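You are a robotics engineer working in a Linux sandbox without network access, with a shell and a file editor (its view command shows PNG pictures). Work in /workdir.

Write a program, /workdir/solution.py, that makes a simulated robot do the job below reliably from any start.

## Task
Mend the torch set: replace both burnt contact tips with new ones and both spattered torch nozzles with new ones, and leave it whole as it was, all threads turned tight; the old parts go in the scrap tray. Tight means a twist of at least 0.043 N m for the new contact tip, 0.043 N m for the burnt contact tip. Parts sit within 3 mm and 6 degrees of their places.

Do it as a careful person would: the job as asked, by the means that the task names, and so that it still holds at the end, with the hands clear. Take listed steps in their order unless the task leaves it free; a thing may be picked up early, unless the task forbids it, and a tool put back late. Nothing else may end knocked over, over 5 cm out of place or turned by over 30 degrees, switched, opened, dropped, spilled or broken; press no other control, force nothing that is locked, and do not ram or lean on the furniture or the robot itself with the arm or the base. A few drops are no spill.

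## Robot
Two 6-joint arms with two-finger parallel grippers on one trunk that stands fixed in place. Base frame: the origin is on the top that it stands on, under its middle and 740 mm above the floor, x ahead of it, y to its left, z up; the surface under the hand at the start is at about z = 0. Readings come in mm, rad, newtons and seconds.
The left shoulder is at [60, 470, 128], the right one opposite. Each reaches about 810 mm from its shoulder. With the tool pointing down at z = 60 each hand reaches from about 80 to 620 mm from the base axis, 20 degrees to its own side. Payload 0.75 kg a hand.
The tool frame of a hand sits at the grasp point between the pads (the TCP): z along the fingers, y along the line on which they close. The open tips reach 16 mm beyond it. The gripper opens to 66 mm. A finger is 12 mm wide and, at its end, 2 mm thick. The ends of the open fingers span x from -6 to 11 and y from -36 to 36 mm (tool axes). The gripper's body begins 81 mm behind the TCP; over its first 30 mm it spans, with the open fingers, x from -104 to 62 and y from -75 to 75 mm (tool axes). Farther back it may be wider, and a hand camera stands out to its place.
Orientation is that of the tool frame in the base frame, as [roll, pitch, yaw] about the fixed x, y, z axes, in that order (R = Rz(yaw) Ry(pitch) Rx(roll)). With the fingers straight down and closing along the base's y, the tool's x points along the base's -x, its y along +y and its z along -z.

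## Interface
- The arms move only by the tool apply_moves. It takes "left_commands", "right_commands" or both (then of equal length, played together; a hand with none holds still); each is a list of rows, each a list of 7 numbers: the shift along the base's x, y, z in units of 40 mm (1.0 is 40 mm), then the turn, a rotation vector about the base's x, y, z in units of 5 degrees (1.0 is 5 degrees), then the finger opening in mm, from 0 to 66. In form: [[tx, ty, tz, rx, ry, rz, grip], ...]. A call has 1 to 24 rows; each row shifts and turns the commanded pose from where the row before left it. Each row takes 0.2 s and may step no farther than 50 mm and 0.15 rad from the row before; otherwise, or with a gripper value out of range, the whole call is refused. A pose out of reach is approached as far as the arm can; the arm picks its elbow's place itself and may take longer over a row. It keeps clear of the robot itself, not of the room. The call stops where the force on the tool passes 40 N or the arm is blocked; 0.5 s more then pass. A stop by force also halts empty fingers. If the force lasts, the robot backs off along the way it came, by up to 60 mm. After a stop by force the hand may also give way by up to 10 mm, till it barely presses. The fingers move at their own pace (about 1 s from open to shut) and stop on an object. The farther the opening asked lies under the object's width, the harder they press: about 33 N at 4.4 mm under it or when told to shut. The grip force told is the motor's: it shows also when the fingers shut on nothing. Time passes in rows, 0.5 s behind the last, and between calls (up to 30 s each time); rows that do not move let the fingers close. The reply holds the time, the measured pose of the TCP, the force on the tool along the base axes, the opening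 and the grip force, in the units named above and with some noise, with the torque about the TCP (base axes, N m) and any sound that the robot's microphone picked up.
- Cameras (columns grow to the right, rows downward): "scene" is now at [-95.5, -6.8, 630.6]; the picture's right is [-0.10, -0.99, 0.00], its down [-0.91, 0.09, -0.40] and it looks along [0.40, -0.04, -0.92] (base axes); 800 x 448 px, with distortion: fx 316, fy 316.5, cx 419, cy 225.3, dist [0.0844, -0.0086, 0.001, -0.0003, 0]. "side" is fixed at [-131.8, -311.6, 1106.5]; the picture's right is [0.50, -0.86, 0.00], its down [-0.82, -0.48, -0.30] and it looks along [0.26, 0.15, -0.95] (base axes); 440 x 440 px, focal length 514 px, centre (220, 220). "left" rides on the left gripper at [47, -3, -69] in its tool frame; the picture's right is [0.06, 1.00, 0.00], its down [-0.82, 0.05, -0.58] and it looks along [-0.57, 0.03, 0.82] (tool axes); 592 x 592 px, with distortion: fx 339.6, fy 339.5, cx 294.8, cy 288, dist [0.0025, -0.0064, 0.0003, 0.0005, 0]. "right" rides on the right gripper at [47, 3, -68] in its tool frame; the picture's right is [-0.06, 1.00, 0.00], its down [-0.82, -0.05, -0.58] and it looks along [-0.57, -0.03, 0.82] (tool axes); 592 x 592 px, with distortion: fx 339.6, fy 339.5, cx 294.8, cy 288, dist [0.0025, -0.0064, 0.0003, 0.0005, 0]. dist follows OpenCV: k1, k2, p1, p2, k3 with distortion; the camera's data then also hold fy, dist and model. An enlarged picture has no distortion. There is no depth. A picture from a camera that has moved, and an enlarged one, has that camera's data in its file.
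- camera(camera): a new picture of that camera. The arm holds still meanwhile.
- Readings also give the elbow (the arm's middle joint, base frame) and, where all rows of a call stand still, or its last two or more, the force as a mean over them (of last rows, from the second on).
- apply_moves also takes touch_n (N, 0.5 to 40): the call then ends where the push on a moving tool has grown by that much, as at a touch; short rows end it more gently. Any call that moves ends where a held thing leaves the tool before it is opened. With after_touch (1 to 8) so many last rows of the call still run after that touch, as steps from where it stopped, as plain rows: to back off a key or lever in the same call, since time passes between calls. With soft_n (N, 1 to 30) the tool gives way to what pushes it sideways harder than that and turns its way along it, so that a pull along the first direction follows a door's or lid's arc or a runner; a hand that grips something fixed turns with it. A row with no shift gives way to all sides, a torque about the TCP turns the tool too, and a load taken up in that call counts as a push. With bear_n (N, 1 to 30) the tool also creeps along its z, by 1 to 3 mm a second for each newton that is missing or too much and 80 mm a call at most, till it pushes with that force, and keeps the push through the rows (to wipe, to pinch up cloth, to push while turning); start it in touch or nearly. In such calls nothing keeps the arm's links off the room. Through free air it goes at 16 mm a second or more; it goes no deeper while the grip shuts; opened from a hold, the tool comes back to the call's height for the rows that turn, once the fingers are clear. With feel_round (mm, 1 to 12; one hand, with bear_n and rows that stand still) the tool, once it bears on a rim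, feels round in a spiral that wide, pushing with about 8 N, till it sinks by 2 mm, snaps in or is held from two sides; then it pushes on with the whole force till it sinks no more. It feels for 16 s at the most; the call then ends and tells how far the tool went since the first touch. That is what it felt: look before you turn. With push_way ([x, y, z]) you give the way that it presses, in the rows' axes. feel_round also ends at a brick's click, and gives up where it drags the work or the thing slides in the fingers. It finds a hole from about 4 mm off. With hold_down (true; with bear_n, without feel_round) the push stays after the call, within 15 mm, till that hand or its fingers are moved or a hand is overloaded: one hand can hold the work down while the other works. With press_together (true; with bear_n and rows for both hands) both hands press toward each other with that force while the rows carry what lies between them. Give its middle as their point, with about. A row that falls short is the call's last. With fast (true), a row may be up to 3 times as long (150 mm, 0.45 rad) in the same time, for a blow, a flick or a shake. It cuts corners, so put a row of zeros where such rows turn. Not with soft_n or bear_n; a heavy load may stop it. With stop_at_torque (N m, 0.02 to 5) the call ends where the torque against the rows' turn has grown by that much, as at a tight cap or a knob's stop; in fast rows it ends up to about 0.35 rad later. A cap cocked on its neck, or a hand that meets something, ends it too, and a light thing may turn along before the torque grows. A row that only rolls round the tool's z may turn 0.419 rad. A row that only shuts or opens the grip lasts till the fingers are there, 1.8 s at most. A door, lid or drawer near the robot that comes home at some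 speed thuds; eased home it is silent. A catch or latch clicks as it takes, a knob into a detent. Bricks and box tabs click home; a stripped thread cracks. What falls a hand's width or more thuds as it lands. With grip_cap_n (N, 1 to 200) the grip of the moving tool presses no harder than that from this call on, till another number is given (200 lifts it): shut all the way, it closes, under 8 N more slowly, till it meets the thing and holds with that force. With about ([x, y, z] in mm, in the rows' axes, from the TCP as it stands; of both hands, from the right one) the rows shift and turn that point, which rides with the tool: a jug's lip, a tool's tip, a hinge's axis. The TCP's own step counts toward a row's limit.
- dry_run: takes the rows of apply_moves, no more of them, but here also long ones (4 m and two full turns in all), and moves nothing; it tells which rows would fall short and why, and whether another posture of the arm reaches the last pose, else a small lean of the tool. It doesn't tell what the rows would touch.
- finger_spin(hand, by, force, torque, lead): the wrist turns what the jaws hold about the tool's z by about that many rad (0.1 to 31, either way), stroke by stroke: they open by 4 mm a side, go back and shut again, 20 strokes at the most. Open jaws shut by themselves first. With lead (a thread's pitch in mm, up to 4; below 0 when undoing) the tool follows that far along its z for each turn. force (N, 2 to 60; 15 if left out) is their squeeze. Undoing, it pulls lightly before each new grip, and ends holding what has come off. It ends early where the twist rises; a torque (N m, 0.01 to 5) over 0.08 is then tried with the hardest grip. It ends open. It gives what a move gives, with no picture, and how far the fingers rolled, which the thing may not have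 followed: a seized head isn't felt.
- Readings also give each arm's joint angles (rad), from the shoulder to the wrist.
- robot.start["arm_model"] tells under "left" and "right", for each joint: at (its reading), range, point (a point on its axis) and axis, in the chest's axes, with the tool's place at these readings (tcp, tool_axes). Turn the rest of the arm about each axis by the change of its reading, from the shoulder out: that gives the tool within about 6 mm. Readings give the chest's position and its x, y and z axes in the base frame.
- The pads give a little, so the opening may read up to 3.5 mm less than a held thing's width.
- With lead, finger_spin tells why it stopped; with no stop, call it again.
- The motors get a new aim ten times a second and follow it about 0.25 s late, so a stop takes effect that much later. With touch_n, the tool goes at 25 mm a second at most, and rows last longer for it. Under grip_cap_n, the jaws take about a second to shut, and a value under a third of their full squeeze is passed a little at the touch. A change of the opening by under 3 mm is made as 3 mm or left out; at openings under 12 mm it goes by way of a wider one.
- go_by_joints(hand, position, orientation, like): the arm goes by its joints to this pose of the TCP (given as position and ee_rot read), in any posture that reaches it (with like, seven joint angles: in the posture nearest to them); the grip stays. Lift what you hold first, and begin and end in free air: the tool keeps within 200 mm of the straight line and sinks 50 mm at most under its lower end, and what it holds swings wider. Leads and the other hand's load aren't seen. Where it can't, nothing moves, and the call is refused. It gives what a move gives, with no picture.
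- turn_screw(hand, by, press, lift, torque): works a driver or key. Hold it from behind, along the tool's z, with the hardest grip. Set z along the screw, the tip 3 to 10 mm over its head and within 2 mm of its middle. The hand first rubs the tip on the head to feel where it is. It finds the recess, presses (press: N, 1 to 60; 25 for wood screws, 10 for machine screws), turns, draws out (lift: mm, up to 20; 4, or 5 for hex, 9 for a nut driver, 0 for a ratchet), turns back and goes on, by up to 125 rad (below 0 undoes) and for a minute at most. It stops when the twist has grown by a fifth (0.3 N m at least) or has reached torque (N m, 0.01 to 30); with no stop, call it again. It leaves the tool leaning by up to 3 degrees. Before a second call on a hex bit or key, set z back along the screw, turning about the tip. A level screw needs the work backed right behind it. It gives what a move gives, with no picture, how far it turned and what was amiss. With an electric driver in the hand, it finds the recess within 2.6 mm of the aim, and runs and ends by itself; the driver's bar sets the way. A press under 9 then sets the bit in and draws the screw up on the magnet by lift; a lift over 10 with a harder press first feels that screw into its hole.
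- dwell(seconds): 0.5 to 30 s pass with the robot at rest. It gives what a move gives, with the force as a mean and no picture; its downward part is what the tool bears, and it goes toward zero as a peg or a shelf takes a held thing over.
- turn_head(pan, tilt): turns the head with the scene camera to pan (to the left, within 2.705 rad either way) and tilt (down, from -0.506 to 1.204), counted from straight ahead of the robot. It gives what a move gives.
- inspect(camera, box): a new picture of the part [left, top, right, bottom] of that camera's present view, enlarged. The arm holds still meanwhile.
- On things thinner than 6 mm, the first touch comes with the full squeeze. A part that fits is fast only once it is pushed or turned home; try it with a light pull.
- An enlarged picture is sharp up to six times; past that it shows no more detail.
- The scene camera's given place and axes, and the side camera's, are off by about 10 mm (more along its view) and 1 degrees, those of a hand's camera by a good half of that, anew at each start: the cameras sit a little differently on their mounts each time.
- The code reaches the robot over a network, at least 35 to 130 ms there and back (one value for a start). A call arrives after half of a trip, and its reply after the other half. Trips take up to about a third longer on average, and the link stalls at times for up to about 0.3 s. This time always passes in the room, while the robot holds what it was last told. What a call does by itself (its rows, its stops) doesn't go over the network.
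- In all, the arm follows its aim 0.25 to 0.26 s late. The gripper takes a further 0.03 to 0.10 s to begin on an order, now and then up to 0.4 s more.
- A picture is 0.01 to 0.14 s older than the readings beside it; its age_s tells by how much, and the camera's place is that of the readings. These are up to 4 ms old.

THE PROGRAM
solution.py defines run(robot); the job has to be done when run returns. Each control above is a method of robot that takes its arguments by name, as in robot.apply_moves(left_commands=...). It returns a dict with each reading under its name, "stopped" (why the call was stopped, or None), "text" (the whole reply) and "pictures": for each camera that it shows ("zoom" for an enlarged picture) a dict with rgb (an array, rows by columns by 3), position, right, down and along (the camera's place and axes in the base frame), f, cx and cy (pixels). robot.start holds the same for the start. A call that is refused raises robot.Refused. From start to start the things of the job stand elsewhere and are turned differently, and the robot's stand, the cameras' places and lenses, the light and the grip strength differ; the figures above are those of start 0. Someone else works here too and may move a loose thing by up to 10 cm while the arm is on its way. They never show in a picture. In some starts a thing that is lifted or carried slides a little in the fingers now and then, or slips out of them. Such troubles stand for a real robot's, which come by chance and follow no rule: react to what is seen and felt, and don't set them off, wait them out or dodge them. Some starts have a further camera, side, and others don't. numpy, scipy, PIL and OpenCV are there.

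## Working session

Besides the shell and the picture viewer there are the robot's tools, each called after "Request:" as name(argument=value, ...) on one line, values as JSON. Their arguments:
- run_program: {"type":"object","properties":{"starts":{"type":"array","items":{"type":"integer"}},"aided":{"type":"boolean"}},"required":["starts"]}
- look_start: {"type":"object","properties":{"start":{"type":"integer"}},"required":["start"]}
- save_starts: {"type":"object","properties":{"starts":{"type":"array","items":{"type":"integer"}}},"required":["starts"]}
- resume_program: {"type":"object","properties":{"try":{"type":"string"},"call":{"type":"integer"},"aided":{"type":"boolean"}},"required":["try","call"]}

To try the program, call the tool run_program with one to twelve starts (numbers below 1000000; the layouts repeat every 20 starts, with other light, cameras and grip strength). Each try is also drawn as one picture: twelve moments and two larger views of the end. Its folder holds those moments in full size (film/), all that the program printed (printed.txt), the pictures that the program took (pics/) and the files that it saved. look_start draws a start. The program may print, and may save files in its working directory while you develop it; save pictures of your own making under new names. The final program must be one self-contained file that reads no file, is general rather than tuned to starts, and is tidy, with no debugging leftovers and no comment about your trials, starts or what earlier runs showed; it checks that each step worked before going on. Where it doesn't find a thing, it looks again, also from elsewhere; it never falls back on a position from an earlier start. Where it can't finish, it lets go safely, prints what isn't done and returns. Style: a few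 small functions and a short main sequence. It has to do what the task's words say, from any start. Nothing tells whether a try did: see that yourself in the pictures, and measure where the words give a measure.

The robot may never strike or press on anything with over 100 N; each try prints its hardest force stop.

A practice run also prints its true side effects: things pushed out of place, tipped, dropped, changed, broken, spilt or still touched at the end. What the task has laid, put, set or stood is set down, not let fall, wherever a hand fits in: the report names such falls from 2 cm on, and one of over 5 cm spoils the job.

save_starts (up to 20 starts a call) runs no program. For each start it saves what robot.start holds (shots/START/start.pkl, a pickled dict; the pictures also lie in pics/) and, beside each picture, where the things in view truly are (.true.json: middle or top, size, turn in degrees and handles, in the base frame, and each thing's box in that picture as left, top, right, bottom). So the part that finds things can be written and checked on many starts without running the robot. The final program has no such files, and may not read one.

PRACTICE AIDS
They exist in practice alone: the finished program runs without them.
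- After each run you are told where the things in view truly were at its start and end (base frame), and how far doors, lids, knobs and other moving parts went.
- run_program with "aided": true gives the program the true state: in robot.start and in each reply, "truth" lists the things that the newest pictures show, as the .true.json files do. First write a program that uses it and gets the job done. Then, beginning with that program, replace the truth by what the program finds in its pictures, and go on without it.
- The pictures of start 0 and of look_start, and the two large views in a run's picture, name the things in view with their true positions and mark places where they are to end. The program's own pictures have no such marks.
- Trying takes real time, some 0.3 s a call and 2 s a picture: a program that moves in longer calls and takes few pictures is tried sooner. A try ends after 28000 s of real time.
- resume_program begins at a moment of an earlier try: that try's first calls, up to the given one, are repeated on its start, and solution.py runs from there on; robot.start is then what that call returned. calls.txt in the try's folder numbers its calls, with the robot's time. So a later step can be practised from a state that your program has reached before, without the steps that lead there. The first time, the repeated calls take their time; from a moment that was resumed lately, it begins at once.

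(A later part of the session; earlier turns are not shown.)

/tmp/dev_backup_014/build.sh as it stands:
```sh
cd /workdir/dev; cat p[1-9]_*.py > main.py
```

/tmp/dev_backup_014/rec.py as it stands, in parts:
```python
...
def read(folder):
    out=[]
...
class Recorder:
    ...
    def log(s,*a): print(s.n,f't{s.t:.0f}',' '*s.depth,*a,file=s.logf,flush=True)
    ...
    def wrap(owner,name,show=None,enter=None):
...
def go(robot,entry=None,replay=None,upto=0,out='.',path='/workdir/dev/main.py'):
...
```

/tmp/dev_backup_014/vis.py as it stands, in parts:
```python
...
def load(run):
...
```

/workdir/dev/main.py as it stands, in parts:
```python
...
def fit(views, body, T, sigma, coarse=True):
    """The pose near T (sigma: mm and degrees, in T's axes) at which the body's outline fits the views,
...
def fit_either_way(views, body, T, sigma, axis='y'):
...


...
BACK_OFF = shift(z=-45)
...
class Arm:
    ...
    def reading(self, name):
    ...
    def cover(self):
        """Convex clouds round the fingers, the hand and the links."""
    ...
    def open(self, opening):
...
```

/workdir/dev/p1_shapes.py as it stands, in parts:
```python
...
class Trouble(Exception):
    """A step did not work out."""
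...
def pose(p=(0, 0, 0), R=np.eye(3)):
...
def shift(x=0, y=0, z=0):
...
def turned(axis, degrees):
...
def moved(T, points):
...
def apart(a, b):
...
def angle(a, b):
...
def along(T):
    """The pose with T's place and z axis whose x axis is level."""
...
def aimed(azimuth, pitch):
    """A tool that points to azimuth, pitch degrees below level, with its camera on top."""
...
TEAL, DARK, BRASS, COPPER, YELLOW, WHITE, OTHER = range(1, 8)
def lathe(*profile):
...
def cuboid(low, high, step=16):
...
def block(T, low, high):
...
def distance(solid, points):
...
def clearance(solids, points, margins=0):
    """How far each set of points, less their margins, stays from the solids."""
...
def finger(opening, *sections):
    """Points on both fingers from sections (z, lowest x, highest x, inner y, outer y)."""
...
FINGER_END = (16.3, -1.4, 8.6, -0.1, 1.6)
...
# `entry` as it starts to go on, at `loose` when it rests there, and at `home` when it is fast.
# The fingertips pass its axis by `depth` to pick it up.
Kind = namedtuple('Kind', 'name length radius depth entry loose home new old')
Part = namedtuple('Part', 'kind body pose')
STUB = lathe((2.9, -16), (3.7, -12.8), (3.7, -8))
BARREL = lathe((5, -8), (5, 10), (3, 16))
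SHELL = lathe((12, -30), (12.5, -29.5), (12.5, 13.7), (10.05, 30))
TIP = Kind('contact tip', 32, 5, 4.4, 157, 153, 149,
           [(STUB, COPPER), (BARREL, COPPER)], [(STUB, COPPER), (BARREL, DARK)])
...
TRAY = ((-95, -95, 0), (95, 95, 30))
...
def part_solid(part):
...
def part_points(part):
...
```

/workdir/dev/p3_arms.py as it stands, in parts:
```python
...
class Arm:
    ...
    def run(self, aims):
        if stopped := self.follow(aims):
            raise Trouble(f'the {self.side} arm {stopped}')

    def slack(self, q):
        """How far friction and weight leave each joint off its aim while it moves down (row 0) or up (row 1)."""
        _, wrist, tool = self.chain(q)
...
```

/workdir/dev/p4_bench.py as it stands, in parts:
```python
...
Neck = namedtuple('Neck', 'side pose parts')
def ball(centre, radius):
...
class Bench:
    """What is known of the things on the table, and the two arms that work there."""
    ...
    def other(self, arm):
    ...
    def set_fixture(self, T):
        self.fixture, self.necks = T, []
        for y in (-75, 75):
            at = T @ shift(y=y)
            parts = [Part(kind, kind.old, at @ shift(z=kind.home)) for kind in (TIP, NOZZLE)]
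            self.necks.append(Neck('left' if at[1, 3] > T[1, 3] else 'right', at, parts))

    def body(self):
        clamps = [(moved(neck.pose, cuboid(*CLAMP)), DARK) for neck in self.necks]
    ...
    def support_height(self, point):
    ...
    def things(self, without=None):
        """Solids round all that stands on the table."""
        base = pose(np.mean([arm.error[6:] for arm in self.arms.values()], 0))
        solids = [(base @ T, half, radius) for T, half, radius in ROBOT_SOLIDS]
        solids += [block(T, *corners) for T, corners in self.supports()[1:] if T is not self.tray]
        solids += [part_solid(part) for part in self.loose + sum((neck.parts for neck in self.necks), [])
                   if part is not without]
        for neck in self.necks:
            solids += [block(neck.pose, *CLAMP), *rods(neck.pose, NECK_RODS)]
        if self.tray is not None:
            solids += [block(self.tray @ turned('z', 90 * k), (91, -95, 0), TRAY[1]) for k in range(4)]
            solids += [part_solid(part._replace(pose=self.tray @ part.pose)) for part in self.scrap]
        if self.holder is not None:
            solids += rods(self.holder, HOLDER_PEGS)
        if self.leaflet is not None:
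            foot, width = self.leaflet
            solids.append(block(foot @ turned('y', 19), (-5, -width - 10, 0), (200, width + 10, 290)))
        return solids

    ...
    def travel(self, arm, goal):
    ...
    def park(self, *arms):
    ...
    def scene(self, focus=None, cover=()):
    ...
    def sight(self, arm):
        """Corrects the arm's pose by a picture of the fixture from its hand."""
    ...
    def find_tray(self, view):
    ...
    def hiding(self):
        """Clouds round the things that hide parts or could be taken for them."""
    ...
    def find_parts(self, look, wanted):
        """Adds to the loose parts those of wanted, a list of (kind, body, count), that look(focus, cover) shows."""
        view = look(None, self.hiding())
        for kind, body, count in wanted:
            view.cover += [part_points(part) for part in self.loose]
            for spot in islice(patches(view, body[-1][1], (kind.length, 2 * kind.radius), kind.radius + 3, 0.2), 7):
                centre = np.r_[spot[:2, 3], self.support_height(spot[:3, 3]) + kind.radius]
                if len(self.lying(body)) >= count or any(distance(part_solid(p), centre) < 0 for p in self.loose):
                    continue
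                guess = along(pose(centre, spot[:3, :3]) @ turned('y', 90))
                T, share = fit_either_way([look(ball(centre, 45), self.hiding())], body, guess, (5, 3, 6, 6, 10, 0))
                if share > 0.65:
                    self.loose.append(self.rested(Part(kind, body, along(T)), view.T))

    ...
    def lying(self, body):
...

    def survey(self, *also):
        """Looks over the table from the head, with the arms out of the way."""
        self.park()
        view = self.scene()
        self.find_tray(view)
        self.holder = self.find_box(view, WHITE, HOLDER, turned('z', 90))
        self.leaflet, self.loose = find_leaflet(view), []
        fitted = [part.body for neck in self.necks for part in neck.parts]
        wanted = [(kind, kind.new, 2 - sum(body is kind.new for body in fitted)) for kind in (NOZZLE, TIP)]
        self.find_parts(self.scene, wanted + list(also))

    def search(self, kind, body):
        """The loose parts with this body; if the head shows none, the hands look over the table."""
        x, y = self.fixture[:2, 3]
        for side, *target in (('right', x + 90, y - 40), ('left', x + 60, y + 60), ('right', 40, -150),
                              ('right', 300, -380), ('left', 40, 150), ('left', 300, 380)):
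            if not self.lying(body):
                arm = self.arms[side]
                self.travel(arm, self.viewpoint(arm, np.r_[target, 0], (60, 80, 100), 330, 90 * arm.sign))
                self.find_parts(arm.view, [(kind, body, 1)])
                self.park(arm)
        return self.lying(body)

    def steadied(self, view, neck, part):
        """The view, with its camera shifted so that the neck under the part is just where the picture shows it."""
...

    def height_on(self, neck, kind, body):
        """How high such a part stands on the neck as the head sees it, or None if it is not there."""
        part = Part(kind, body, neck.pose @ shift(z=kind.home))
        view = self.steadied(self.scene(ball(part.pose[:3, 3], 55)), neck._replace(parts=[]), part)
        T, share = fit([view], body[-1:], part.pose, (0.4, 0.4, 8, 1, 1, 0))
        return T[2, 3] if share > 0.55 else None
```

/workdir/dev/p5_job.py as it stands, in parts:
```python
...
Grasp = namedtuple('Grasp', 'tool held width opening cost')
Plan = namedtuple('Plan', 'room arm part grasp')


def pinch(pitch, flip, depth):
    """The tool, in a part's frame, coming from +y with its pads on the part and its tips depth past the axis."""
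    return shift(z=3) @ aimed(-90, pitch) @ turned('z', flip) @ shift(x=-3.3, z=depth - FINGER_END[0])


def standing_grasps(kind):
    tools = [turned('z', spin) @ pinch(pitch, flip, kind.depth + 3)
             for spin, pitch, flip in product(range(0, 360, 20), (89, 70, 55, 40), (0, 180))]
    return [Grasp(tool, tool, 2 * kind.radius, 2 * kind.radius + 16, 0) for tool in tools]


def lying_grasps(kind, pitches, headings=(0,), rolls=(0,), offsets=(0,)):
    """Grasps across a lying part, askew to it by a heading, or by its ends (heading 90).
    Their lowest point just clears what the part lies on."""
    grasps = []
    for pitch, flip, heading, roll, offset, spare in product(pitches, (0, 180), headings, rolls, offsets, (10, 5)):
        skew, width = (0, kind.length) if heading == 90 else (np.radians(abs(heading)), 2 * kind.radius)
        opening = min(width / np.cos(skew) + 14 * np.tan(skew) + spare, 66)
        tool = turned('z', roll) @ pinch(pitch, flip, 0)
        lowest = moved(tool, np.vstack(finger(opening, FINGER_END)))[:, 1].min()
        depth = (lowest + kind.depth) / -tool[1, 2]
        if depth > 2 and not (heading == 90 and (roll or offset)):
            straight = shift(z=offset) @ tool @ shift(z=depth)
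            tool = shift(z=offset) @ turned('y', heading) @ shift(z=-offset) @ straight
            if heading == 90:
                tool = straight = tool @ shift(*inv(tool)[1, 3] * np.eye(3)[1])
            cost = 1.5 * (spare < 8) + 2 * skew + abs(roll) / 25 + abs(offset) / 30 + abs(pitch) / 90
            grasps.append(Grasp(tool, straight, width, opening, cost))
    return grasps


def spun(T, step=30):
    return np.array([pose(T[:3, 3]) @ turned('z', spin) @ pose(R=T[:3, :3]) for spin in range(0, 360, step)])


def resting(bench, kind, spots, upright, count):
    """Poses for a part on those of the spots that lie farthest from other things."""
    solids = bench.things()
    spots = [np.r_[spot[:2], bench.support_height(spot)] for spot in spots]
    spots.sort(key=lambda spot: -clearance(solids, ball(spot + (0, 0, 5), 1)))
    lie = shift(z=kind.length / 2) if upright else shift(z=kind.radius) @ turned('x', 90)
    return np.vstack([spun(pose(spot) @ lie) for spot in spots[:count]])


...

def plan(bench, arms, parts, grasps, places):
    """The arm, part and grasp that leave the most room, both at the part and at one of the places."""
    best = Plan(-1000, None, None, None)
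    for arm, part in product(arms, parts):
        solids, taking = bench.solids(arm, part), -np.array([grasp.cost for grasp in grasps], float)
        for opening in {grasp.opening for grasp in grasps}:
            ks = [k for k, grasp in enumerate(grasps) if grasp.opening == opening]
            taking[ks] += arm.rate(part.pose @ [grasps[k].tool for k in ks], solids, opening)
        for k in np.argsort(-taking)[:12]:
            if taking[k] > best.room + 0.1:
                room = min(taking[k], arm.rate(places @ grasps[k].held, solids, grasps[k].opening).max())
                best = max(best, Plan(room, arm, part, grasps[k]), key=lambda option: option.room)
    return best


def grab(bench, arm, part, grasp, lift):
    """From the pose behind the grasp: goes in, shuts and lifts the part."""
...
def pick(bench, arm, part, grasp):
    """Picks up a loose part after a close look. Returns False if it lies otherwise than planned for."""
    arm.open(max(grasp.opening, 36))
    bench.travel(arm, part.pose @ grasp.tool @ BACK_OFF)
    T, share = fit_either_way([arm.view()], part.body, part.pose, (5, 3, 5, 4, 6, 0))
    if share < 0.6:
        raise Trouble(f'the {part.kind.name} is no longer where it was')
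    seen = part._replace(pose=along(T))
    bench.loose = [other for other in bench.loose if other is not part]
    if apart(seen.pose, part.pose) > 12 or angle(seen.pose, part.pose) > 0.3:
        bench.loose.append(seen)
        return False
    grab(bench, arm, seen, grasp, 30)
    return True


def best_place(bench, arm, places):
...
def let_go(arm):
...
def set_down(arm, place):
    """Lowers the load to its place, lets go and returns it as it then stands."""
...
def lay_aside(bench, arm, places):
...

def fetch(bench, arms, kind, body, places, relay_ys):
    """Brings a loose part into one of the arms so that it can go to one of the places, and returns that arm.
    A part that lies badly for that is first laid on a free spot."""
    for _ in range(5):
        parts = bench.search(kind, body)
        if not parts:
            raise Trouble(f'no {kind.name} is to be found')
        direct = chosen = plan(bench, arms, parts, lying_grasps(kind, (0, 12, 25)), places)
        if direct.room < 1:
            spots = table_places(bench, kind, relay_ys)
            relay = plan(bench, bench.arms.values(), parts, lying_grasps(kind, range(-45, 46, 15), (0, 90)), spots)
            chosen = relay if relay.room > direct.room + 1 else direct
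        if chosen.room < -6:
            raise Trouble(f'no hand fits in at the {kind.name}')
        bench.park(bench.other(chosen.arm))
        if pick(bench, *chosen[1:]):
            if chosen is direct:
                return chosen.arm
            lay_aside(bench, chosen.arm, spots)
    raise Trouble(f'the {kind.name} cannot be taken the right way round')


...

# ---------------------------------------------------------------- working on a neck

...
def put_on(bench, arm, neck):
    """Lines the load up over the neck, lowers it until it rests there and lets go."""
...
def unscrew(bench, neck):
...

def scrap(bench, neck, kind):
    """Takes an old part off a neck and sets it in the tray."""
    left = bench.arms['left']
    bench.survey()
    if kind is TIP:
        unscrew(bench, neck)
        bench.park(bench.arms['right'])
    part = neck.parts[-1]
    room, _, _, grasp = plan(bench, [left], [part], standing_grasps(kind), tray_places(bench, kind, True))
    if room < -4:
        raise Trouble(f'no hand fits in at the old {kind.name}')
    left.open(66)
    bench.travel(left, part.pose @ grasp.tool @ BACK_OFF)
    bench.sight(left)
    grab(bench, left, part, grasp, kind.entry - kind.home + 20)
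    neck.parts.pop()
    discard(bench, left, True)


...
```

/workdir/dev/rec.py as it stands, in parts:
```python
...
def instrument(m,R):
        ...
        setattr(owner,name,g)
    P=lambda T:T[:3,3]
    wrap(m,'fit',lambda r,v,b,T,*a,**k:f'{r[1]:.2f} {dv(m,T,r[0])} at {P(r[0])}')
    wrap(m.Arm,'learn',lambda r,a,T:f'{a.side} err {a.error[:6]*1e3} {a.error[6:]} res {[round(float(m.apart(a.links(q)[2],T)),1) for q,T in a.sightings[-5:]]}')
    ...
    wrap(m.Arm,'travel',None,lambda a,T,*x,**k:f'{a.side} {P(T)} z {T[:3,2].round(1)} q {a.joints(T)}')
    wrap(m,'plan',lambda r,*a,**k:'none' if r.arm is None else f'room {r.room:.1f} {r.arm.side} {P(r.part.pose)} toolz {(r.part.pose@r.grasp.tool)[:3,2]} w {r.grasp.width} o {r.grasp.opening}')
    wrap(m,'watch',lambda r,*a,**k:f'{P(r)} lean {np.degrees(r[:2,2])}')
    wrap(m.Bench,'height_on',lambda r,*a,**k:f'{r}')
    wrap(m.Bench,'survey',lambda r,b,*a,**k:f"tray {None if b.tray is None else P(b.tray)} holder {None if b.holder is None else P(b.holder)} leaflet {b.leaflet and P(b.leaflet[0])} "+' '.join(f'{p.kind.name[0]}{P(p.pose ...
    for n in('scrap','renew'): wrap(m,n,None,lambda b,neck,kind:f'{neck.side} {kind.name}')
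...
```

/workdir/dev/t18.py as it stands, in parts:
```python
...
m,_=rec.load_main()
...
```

```bash
cd /workdir/dev; python - <<'E'
def sub(f,a,b):
    s=open(f).read(); assert s.count(a)==1,(f,a,s.count(a)); open(f,'w').write(s.replace(a,b))
def between(f,a,b,new):
    s=open(f).read(); i=s.index(a); j=s.index(b,i) if b else len(s); open(f,'w').write(s[:i]+new+s[j:])
f='p1_shapes.py'
sub(f,"""# The fingertips pass its axis by `depth` to pick it up.
Kind = namedtuple('Kind', 'name length radius depth entry loose home new old')""",
"""# To pick it up, the fingertips pass its axis by `depth`, at one of the `offsets` along it and
# leaning about it by one of the `rolls`. `new` and `old` are its bodies.
Kind = namedtuple('Kind', 'name length radius entry loose home depth offsets rolls new old')""")
between(f,"TIP = Kind(","\nTABLE =","""TIP = Kind('contact tip', 32, 5, 157, 153, 149, 4.4, (3,), (0, -10, 10),
           [(STUB, COPPER), (BARREL, COPPER)], [(STUB, COPPER), (BARREL, DARK)])
NOZZLE = Kind('nozzle', 60, 12.5, 195, 147, 135, 9.5, (0, -18, 9), (0, -20, 20), [(SHELL, COPPER)], [(SHELL, DARK)])
""")
f='p5_job.py'
between(f,"def pinch(","def spun(",'''def pinch(pitch, flip, depth):
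    """The tool, in a part's frame, coming from +y with its pads on the part and its tips depth past the axis."""
    return aimed(-90, pitch) @ turned('z', flip) @ shift(x=-3.3, z=depth - FINGER_END[0])


def standing_grasps(kind):
    tools = [shift(z=3) @ turned('z', spin) @ pinch(pitch, flip, kind.depth + 3)
             for spin, pitch, flip in product(range(0, 360, 20), (89, 70, 55, 40), (0, 180))]
    return [Grasp(tool, tool, 2 * kind.radius, 2 * kind.radius + 16, 0) for tool in tools]


def lying_grasps(kind, pitches, skews):
    """Grasps across a lying part, askew to it, or by its ends (skew 90), that just clear what it lies on."""
    grasps = []
    for pitch, flip, skew, roll, offset, spare in product(pitches, (0, 180), skews, kind.rolls, kind.offsets, (10, 5)):
        swing, width = (0, kind.length) if skew == 90 else (np.radians(abs(skew)), 2 * kind.radius)
        opening = min(width / np.cos(swing) + 14 * np.tan(swing) + spare, 66)
        start = turned('z', roll) @ pinch(pitch, flip, 0)
        depth = (moved(start, np.vstack(finger(opening, FINGER_END)))[:, 1].min() + kind.depth) / -start[1, 2]
        tool, held = (turned('y', degrees) @ start @ shift(z=depth) for degrees in (skew, 0))
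        cost = 1.5 * (spare < 8) + 2 * swing + abs(roll) / 25 + abs(offset) / 30 + abs(pitch) / 90
        if depth > 2 and skew != 90:
            grasps.append(Grasp(shift(z=offset) @ tool, shift(z=offset) @ held, width, opening, cost))
        elif depth > 2 and roll == 0 and offset == kind.offsets[0]:
            grasps.append(Grasp(tool, tool, width, opening, cost + 0.5))
    return grasps


''')
between(f,"def resting(","def plan(",'''def resting(bench, kind, spots, upright=True):
    """Poses for a part, lying and upright, on those of the spots that are farthest from other things."""
    solids = bench.things()
    spots = [np.r_[spot[:2], bench.support_height(spot)] for spot in spots]
    spots.sort(key=lambda spot: -clearance(solids, ball(spot + (0, 0, 5), 1)))
    ways = [shift(z=kind.radius) @ turned('x', 90), shift(z=kind.length / 2)][:1 + upright]
    return np.vstack([spun(pose(spot) @ way) for spot in spots[:4] for way in ways])


def tray_places(bench, kind):
    if bench.tray is None:
        raise Trouble('the scrap tray is not in sight')
    return resting(bench, kind, moved(bench.tray, np.array(list(product((-45, 0, 45), (-45, 0, 45), [0])))))


def table_places(bench, kind, ys, upright=False):
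    return resting(bench, kind, np.array(list(product(range(60, 340, 20), ys, [0]))), upright)


''')
sub(f,"""    T, share = fit_either_way([arm.view()], part.body, part.pose, (5, 3, 5, 4, 6, 0))
    if share < 0.6:
        raise Trouble(f'the {part.kind.name} is no longer where it was')
    seen = part._replace(pose=along(T))
    bench.loose = [other for other in bench.loose if other is not part]
""","""    bench.loose = [other for other in bench.loose if other is not part]
    view = arm.view(cover=bench.hiding() + [part_points(other) for other in bench.loose])
    T, share = fit_either_way([view], part.body, part.pose, (5, 2.5, 5, 3, 6, 0))
    if share < 0.6:
        raise Trouble(f'the {part.kind.name} is no longer where it was')
    seen = part._replace(pose=along(T))
""")
between(f,"def fetch(","# ---------------------------------------------------------------- working on a neck",'''def plan_relay(bench, parts, spots):
    """The best plan to lay one of the parts on a free spot, whichever way it is taken."""
    options = [plan(bench, bench.arms.values(), [part], lying_grasps(part.kind, range(-45, 46, 15), RELAY_SKEWS),
                    table_places(bench, part.kind, spots)) for part in parts]
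    return max(options, key=lambda option: option.room, default=NO_PLAN)


def fetch(bench, arms, kind, body, places, ys):
    """Brings a loose part into one of the arms so that it can go to one of the places, and returns that arm.
    A part that lies badly for that, or else one that is in its way, is first laid on a free spot at one of the ys."""
    for _ in range(6):
        parts = bench.search(kind, body)
        if not parts:
            raise Trouble(f'no {kind.name} is to be found')
        direct = chosen = plan(bench, arms, parts, lying_grasps(kind, (0, 15, 30, 45), DIRECT_SKEWS), places)
        if direct.room < 1.5:
            relay = plan_relay(bench, parts, ys)
            chosen = relay if relay.room > direct.room + 1 else direct
        if chosen.room < 0:
            near = [other for other in bench.loose if any(0 < apart(other.pose, part.pose) < 70 for part in parts)]
            chosen = max(chosen, plan_relay(bench, near, ys), key=lambda option: option.room)
        if chosen.room < -8:
            raise Trouble(f'no hand fits in at the {kind.name}')
        bench.park(bench.other(chosen.arm))
        if pick(bench, *chosen[1:]):
            if chosen is direct:
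                return chosen.arm
            lay_aside(bench, chosen.arm, table_places(bench, chosen.part.kind, ys))
    raise Trouble(f'the {kind.name} cannot be taken the right way round')


def discard(bench, arm):
    """Sets the load down in the tray, after a look at whether the tray is still there."""
    for _ in range(3):
        place = best_place(bench, arm, tray_places(bench, arm.load.kind))
        bench.travel(arm, shift(z=60) @ place @ inv(arm.load.pose))
        T, share = fit([bench.scene()], [(cuboid(*TRAY), YELLOW)], bench.tray, (4, 4, 0, 0, 0, 2), False)
        if share > 0.4 and apart(T, bench.tray) < 8:
            return bench.scrap.append(set_down(arm, place)._replace(pose=inv(bench.tray) @ place))
        bench.park()
        bench.find_tray(bench.scene())
    raise Trouble('the scrap tray does not stay in its place')


''')
sub(f,"""Plan = namedtuple('Plan', 'room arm part grasp')
""","""Plan = namedtuple('Plan', 'room arm part grasp')
NO_PLAN = Plan(-1000, None, None, None)
DIRECT_SKEWS, RELAY_SKEWS = (0, -15, 15, -30, 30), (0, -20, 20, -40, 40, 90)
RIGHT_YS, MIDDLE_YS = range(-340, -100, 20), range(-40, 120, 20)
""")
sub(f,"best = Plan(-1000, None, None, None)","best = NO_PLAN")
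between(f,"def scrap(",None,'''def pull_off(bench, neck):
    """Takes the uppermost part off a neck into the left hand, which reaches the tray."""
    left, kind = bench.arms['left'], neck.parts[-1].kind
    if kind is TIP:
        unscrew(bench, neck)
        bench.park(bench.arms['right'])
    part = neck.parts[-1]
    room, _, _, grasp = plan(bench, [left], [part], standing_grasps(kind), tray_places(bench, kind))
    if room < -4:
        raise Trouble(f'no hand fits in at the old {kind.name}')
    left.open(66)
    bench.travel(left, part.pose @ grasp.tool @ BACK_OFF)
    bench.sight(left)
    grab(bench, left, part, grasp, kind.entry - kind.home + 20)
    neck.parts.pop()


def scrap(bench, neck, kind):
    """Brings a neck's old part into the tray, from the neck or from where it has slipped to."""
    left = bench.arms['left']
    on_neck = not left.load and bench.check(neck, kind, kind.old)
    bench.survey()
    if on_neck:
        pull_off(bench, neck)
    elif not left.load:
        if not bench.search(kind, kind.old):
            return print(f'An old {kind.name} has slipped. It is not on the table; it may be in the tray.')
        fetch(bench, [left], kind, kind.old, tray_places(bench, kind), MIDDLE_YS)
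    discard(bench, left)


def renew(bench, neck, kind):
    """Fits a new part to a neck and makes it fast."""
    if not bench.check(neck, kind, kind.new):
        bench.survey()
        places = spun(neck.pose @ shift(z=kind.loose), 15)
        put_on(bench, fetch(bench, bench.arms.values(), kind, kind.new, places, RIGHT_YS), neck)
    (tighten if kind is TIP else push_home)(bench, neck)
    if not bench.check(neck, kind, kind.new) or neck.parts[-1].pose[2, 3] > kind.home + 3.5:
        raise Trouble(f'the new {kind.name} is not home on its neck')


def recover(bench, keep_old):
    """Frees the hands after a trouble: a load is set on the table, and empty fingers open and draw back."""
    for arm in bench.arms.values():
        if not (arm.load and arm.reading('width') > 4):
            if arm.pose[2, 3] < 220 or arm.opening == 0:
                let_go(arm)
        elif arm.load.body is arm.load.kind.new or not keep_old:
            ys = RIGHT_YS if arm.side == 'right' else MIDDLE_YS
            lay_aside(bench, arm, table_places(bench, arm.load.kind, ys, not keep_old))


def attempt(bench, step, *arguments):
    """Tries a step several times and tells whether it worked."""
    for tries in range(5):
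        try:
            if tries:
                recover(bench, keep_old=True)
            step(bench, *arguments)
            return True
        except Trouble as trouble:
            print(f'{step.__name__}: {trouble}')
    return False


def withdraw(bench):
    recover(bench, keep_old=False)
    bench.park()


def run(robot):
    bench = Bench(robot)
    steps = [(step, side, kind) for step, kind in ((scrap, NOZZLE), (scrap, TIP), (renew, TIP), (renew, NOZZLE))
             for side in ('right', 'left')]
    if attempt(bench, prepare):
        while steps and attempt(bench, steps[0][0], bench.necks[steps[0][1] == 'right'], steps[0][2]):
            steps.pop(0)
    attempt(bench, withdraw)
    for step, side, kind in steps:
        print(f'Not done: {step.__name__} the {side} {kind.name}.')
''')
f='p4_bench.py'
sub(f,"""            self.necks.append(Neck('left' if at[1, 3] > T[1, 3] else 'right', at, parts))
""","""            self.necks.append(Neck('left' if at[1, 3] > T[1, 3] else 'right', at, parts))
        self.necks.sort(key=lambda neck: neck.side)
""")
between(f,"    def height_on(",None,'''    def check(self, neck, kind, body):
        """Looks from the head whether such a part is the uppermost on the neck, and notes how high it stands."""
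        self.park()
        neck.parts[:] = [part for part in neck.parts if part.kind is not kind]
        part = Part(kind, body, neck.pose @ shift(z=kind.home + 2))
        view = self.steadied(self.scene(ball(part.pose[:3, 3], 55)), neck._replace(parts=[]), part)
        view.cover.append(moved(neck.pose, lathe((9, 137), (9, 143))) if kind is TIP else np.zeros((0, 3)))
        T, share = fit([view], body[-1:], part.pose, (0.4, 0.4, 6, 1, 1, 0))
        if share > 0.55:
            neck.parts.append(part._replace(pose=neck.pose @ shift(z=T[2, 3])))
        return share > 0.55
''')
sub(f,"""        for side, *target in (""","""        if not self.lying(body):
            self.park()
            self.find_parts(self.scene, [(kind, body, 1)])
        for side, *target in (""")
sub(f,"    def survey(self, *also):","    def survey(self):")
sub(f,"wanted + list(also))","wanted)")
sub(f,"""                if len(self.lying(body)) >= count or any(distance(part_solid(p), centre) < 0 for p in self.loose):
                    continue
""","""                taken = [part_solid(part) for part in self.loose]
                taken += [block(self.tray, *TRAY)] if body is kind.old and self.tray is not None else []
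                if len(self.lying(body)) >= count or any(distance(solid, centre) < 0 for solid in taken):
                    continue
""")
sub(f,"""        if self.leaflet is not None:
            foot, width = self.leaflet
            clouds.append(""","""        if self.tray is not None:
            clouds += [moved(self.tray, part_points(part)) for part in self.scrap]
        if self.leaflet is not None:
            foot, width = self.leaflet
            clouds.append(""")
sub('rec.py',"wrap(m.Bench,'height_on',lambda r,*a,**k:f'{r}')","wrap(m.Bench,'check',lambda r,b,n,kind,body:f'{n.side} {kind.name} {\"new\" if body is kind.new else \"old\"} {r and round(n.parts[-1].pose[2,3],1)}')")
sub('rec.py',"""w {r.grasp.width} o {r.grasp.opening}')""","""w {r.grasp.width} o {r.grasp.opening:.0f} skew {np.degrees(m.angle(r.grasp.tool,r.grasp.held)):.0f} cost {r.grasp.cost:.1f}')""")
E
sh build.sh; cat > t21.py <<'E'
from t18 import *
def d2(p):
    if p.arm is None: return 'none'
    g=p.grasp
    return f'{p.room:.1f}({p.room+g.cost:.1f}){p.arm.side[0]} pit{-np.degrees(np.arcsin(g.held[2,2])):.0f} rol{np.degrees(np.arcsin(g.held[1,1])):.0f} sk{np.degrees(m.angle(g.tool,g.held)):.0f} w{g.width:.0f}/{g.opening:.0f}'
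for n in map(int,sys.argv[1:]):
    b=bench(n); print('layout',n)
    for neck in b.necks: neck.parts.clear()
    for kind in(m.TIP,m.NOZZLE):
        for part in b.lying(kind.new):
            pl=m.spun(b.necks[0].pose@m.shift(z=kind.loose),15); A=b.arms.values()
            e=m.plan(b,A,[part],m.lying_grasps(kind,(0,15,30,45),m.DIRECT_SKEWS),pl)
            if e.room<3: print('  ',kind.name[0],part.pose[:3,3].round(),d2(e),'| relay',d2(m.plan_relay(b,[part],m.RIGHT_YS)))
        b.loose=[p for p in b.loose if p.kind is not kind]
E
(OMP_NUM_THREADS=1 python t21.py 3 4 8 9 10 14 > o1.txt &  OMP_NUM_THREADS=1 python t21.py 15 16 17 18 19 5 > o2.txt; wait); cat o1.txt o2.txt | tr '\n' ' ' | sed 's/layout/\nlayout/g'
```

```text
layout 3 
layout 4    n [ 120. -223.   12.] -2.6(-0.8)r pit-0 rol0 sk0 w25/30 | relay 4.0(4.5)r pit0 rol0 sk0 w60/66    n [ 144. -250.   12.] 2.8(4.3)r pit30 rol-0 sk15 w25/40 | relay 3.9(4.5)r pit-0 rol-0 sk0 w25/35 
layout 8    c [ 264. -346.    6.] -4.7(-3.4)r pit15 rol0 sk30 w10/30 | relay 2.5(3.1)r pit0 rol0 sk0 w32/42 
layout 9    c [130. -86.   5.] 3.0(4.0)l pit-0 rol-10 sk15 w10/24 | relay 4.0(4.2)r pit-15 rol-0 sk0 w10/20 
layout 10 
layout 14 
layout 15    c [151.  46.   5.] 1.0(1.5)l pit-0 rol10 sk0 w10/20 | relay 2.3(4.1)l pit-30 rol0 sk40 w10/35 
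layout 16    c [ 58. -74.   4.] -2.0(-0.7)r pit15 rol-0 sk30 w10/30 | relay 2.0(3.7)r pit15 rol-0 sk40 w10/35 
layout 17 
layout 18 
layout 19    c [ 153. -190.    5.] -3.8(-2.7)r pit-0 rol10 sk15 w10/24 | relay -0.2(0.6)r pit0 rol-0 sk0 w32/42 
layout 5 
```

```bash
cd /workdir/dev; python - <<'E'
def sub(f,a,b):
    s=open(f).read(); assert s.count(a)==1,(f,a,s.count(a)); open(f,'w').write(s.replace(a,b))
sub('p3_arms.py',"""            raise Trouble(f'the {self.side} arm {stopped}')
""","""            raise Trouble(f'the {self.side} arm {stopped}')
        if self.load and self.reading('width') < 4:
            raise Trouble(f'the {self.load.kind.name} has slipped out of the {self.side} hand')
""")
sub('p5_job.py',"""            print(f'{step.__name__}: {trouble}')""","""            print(f'{step.__name__}: {trouble}'[:110])""")
E
sh build.sh; cat > /workdir/solution.py <<'E'
import sys; sys.path.insert(0,'/workdir/dev')
import rec
def run(robot): rec.go(robot)
E
cat > summ.py <<'E'
import sys,re,glob,os
for f in sorted(glob.glob(f'/workdir/runs/{sys.argv[1]}_start*'),key=os.path.getmtime):
    L=open(f+'/log.txt').read().split('\n')
    print('==',f.split('/')[-1],L[-2][:40])
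    for l in L:
        if re.search(r'TROUBLE|REFUSED|Traceback|Error|fell short|crack|thud',l) or ('STOP' in l and 'torque grew' not in l): print('  ',re.sub(' +',' ',l)[:150])
E
```

```text
(no output)
```

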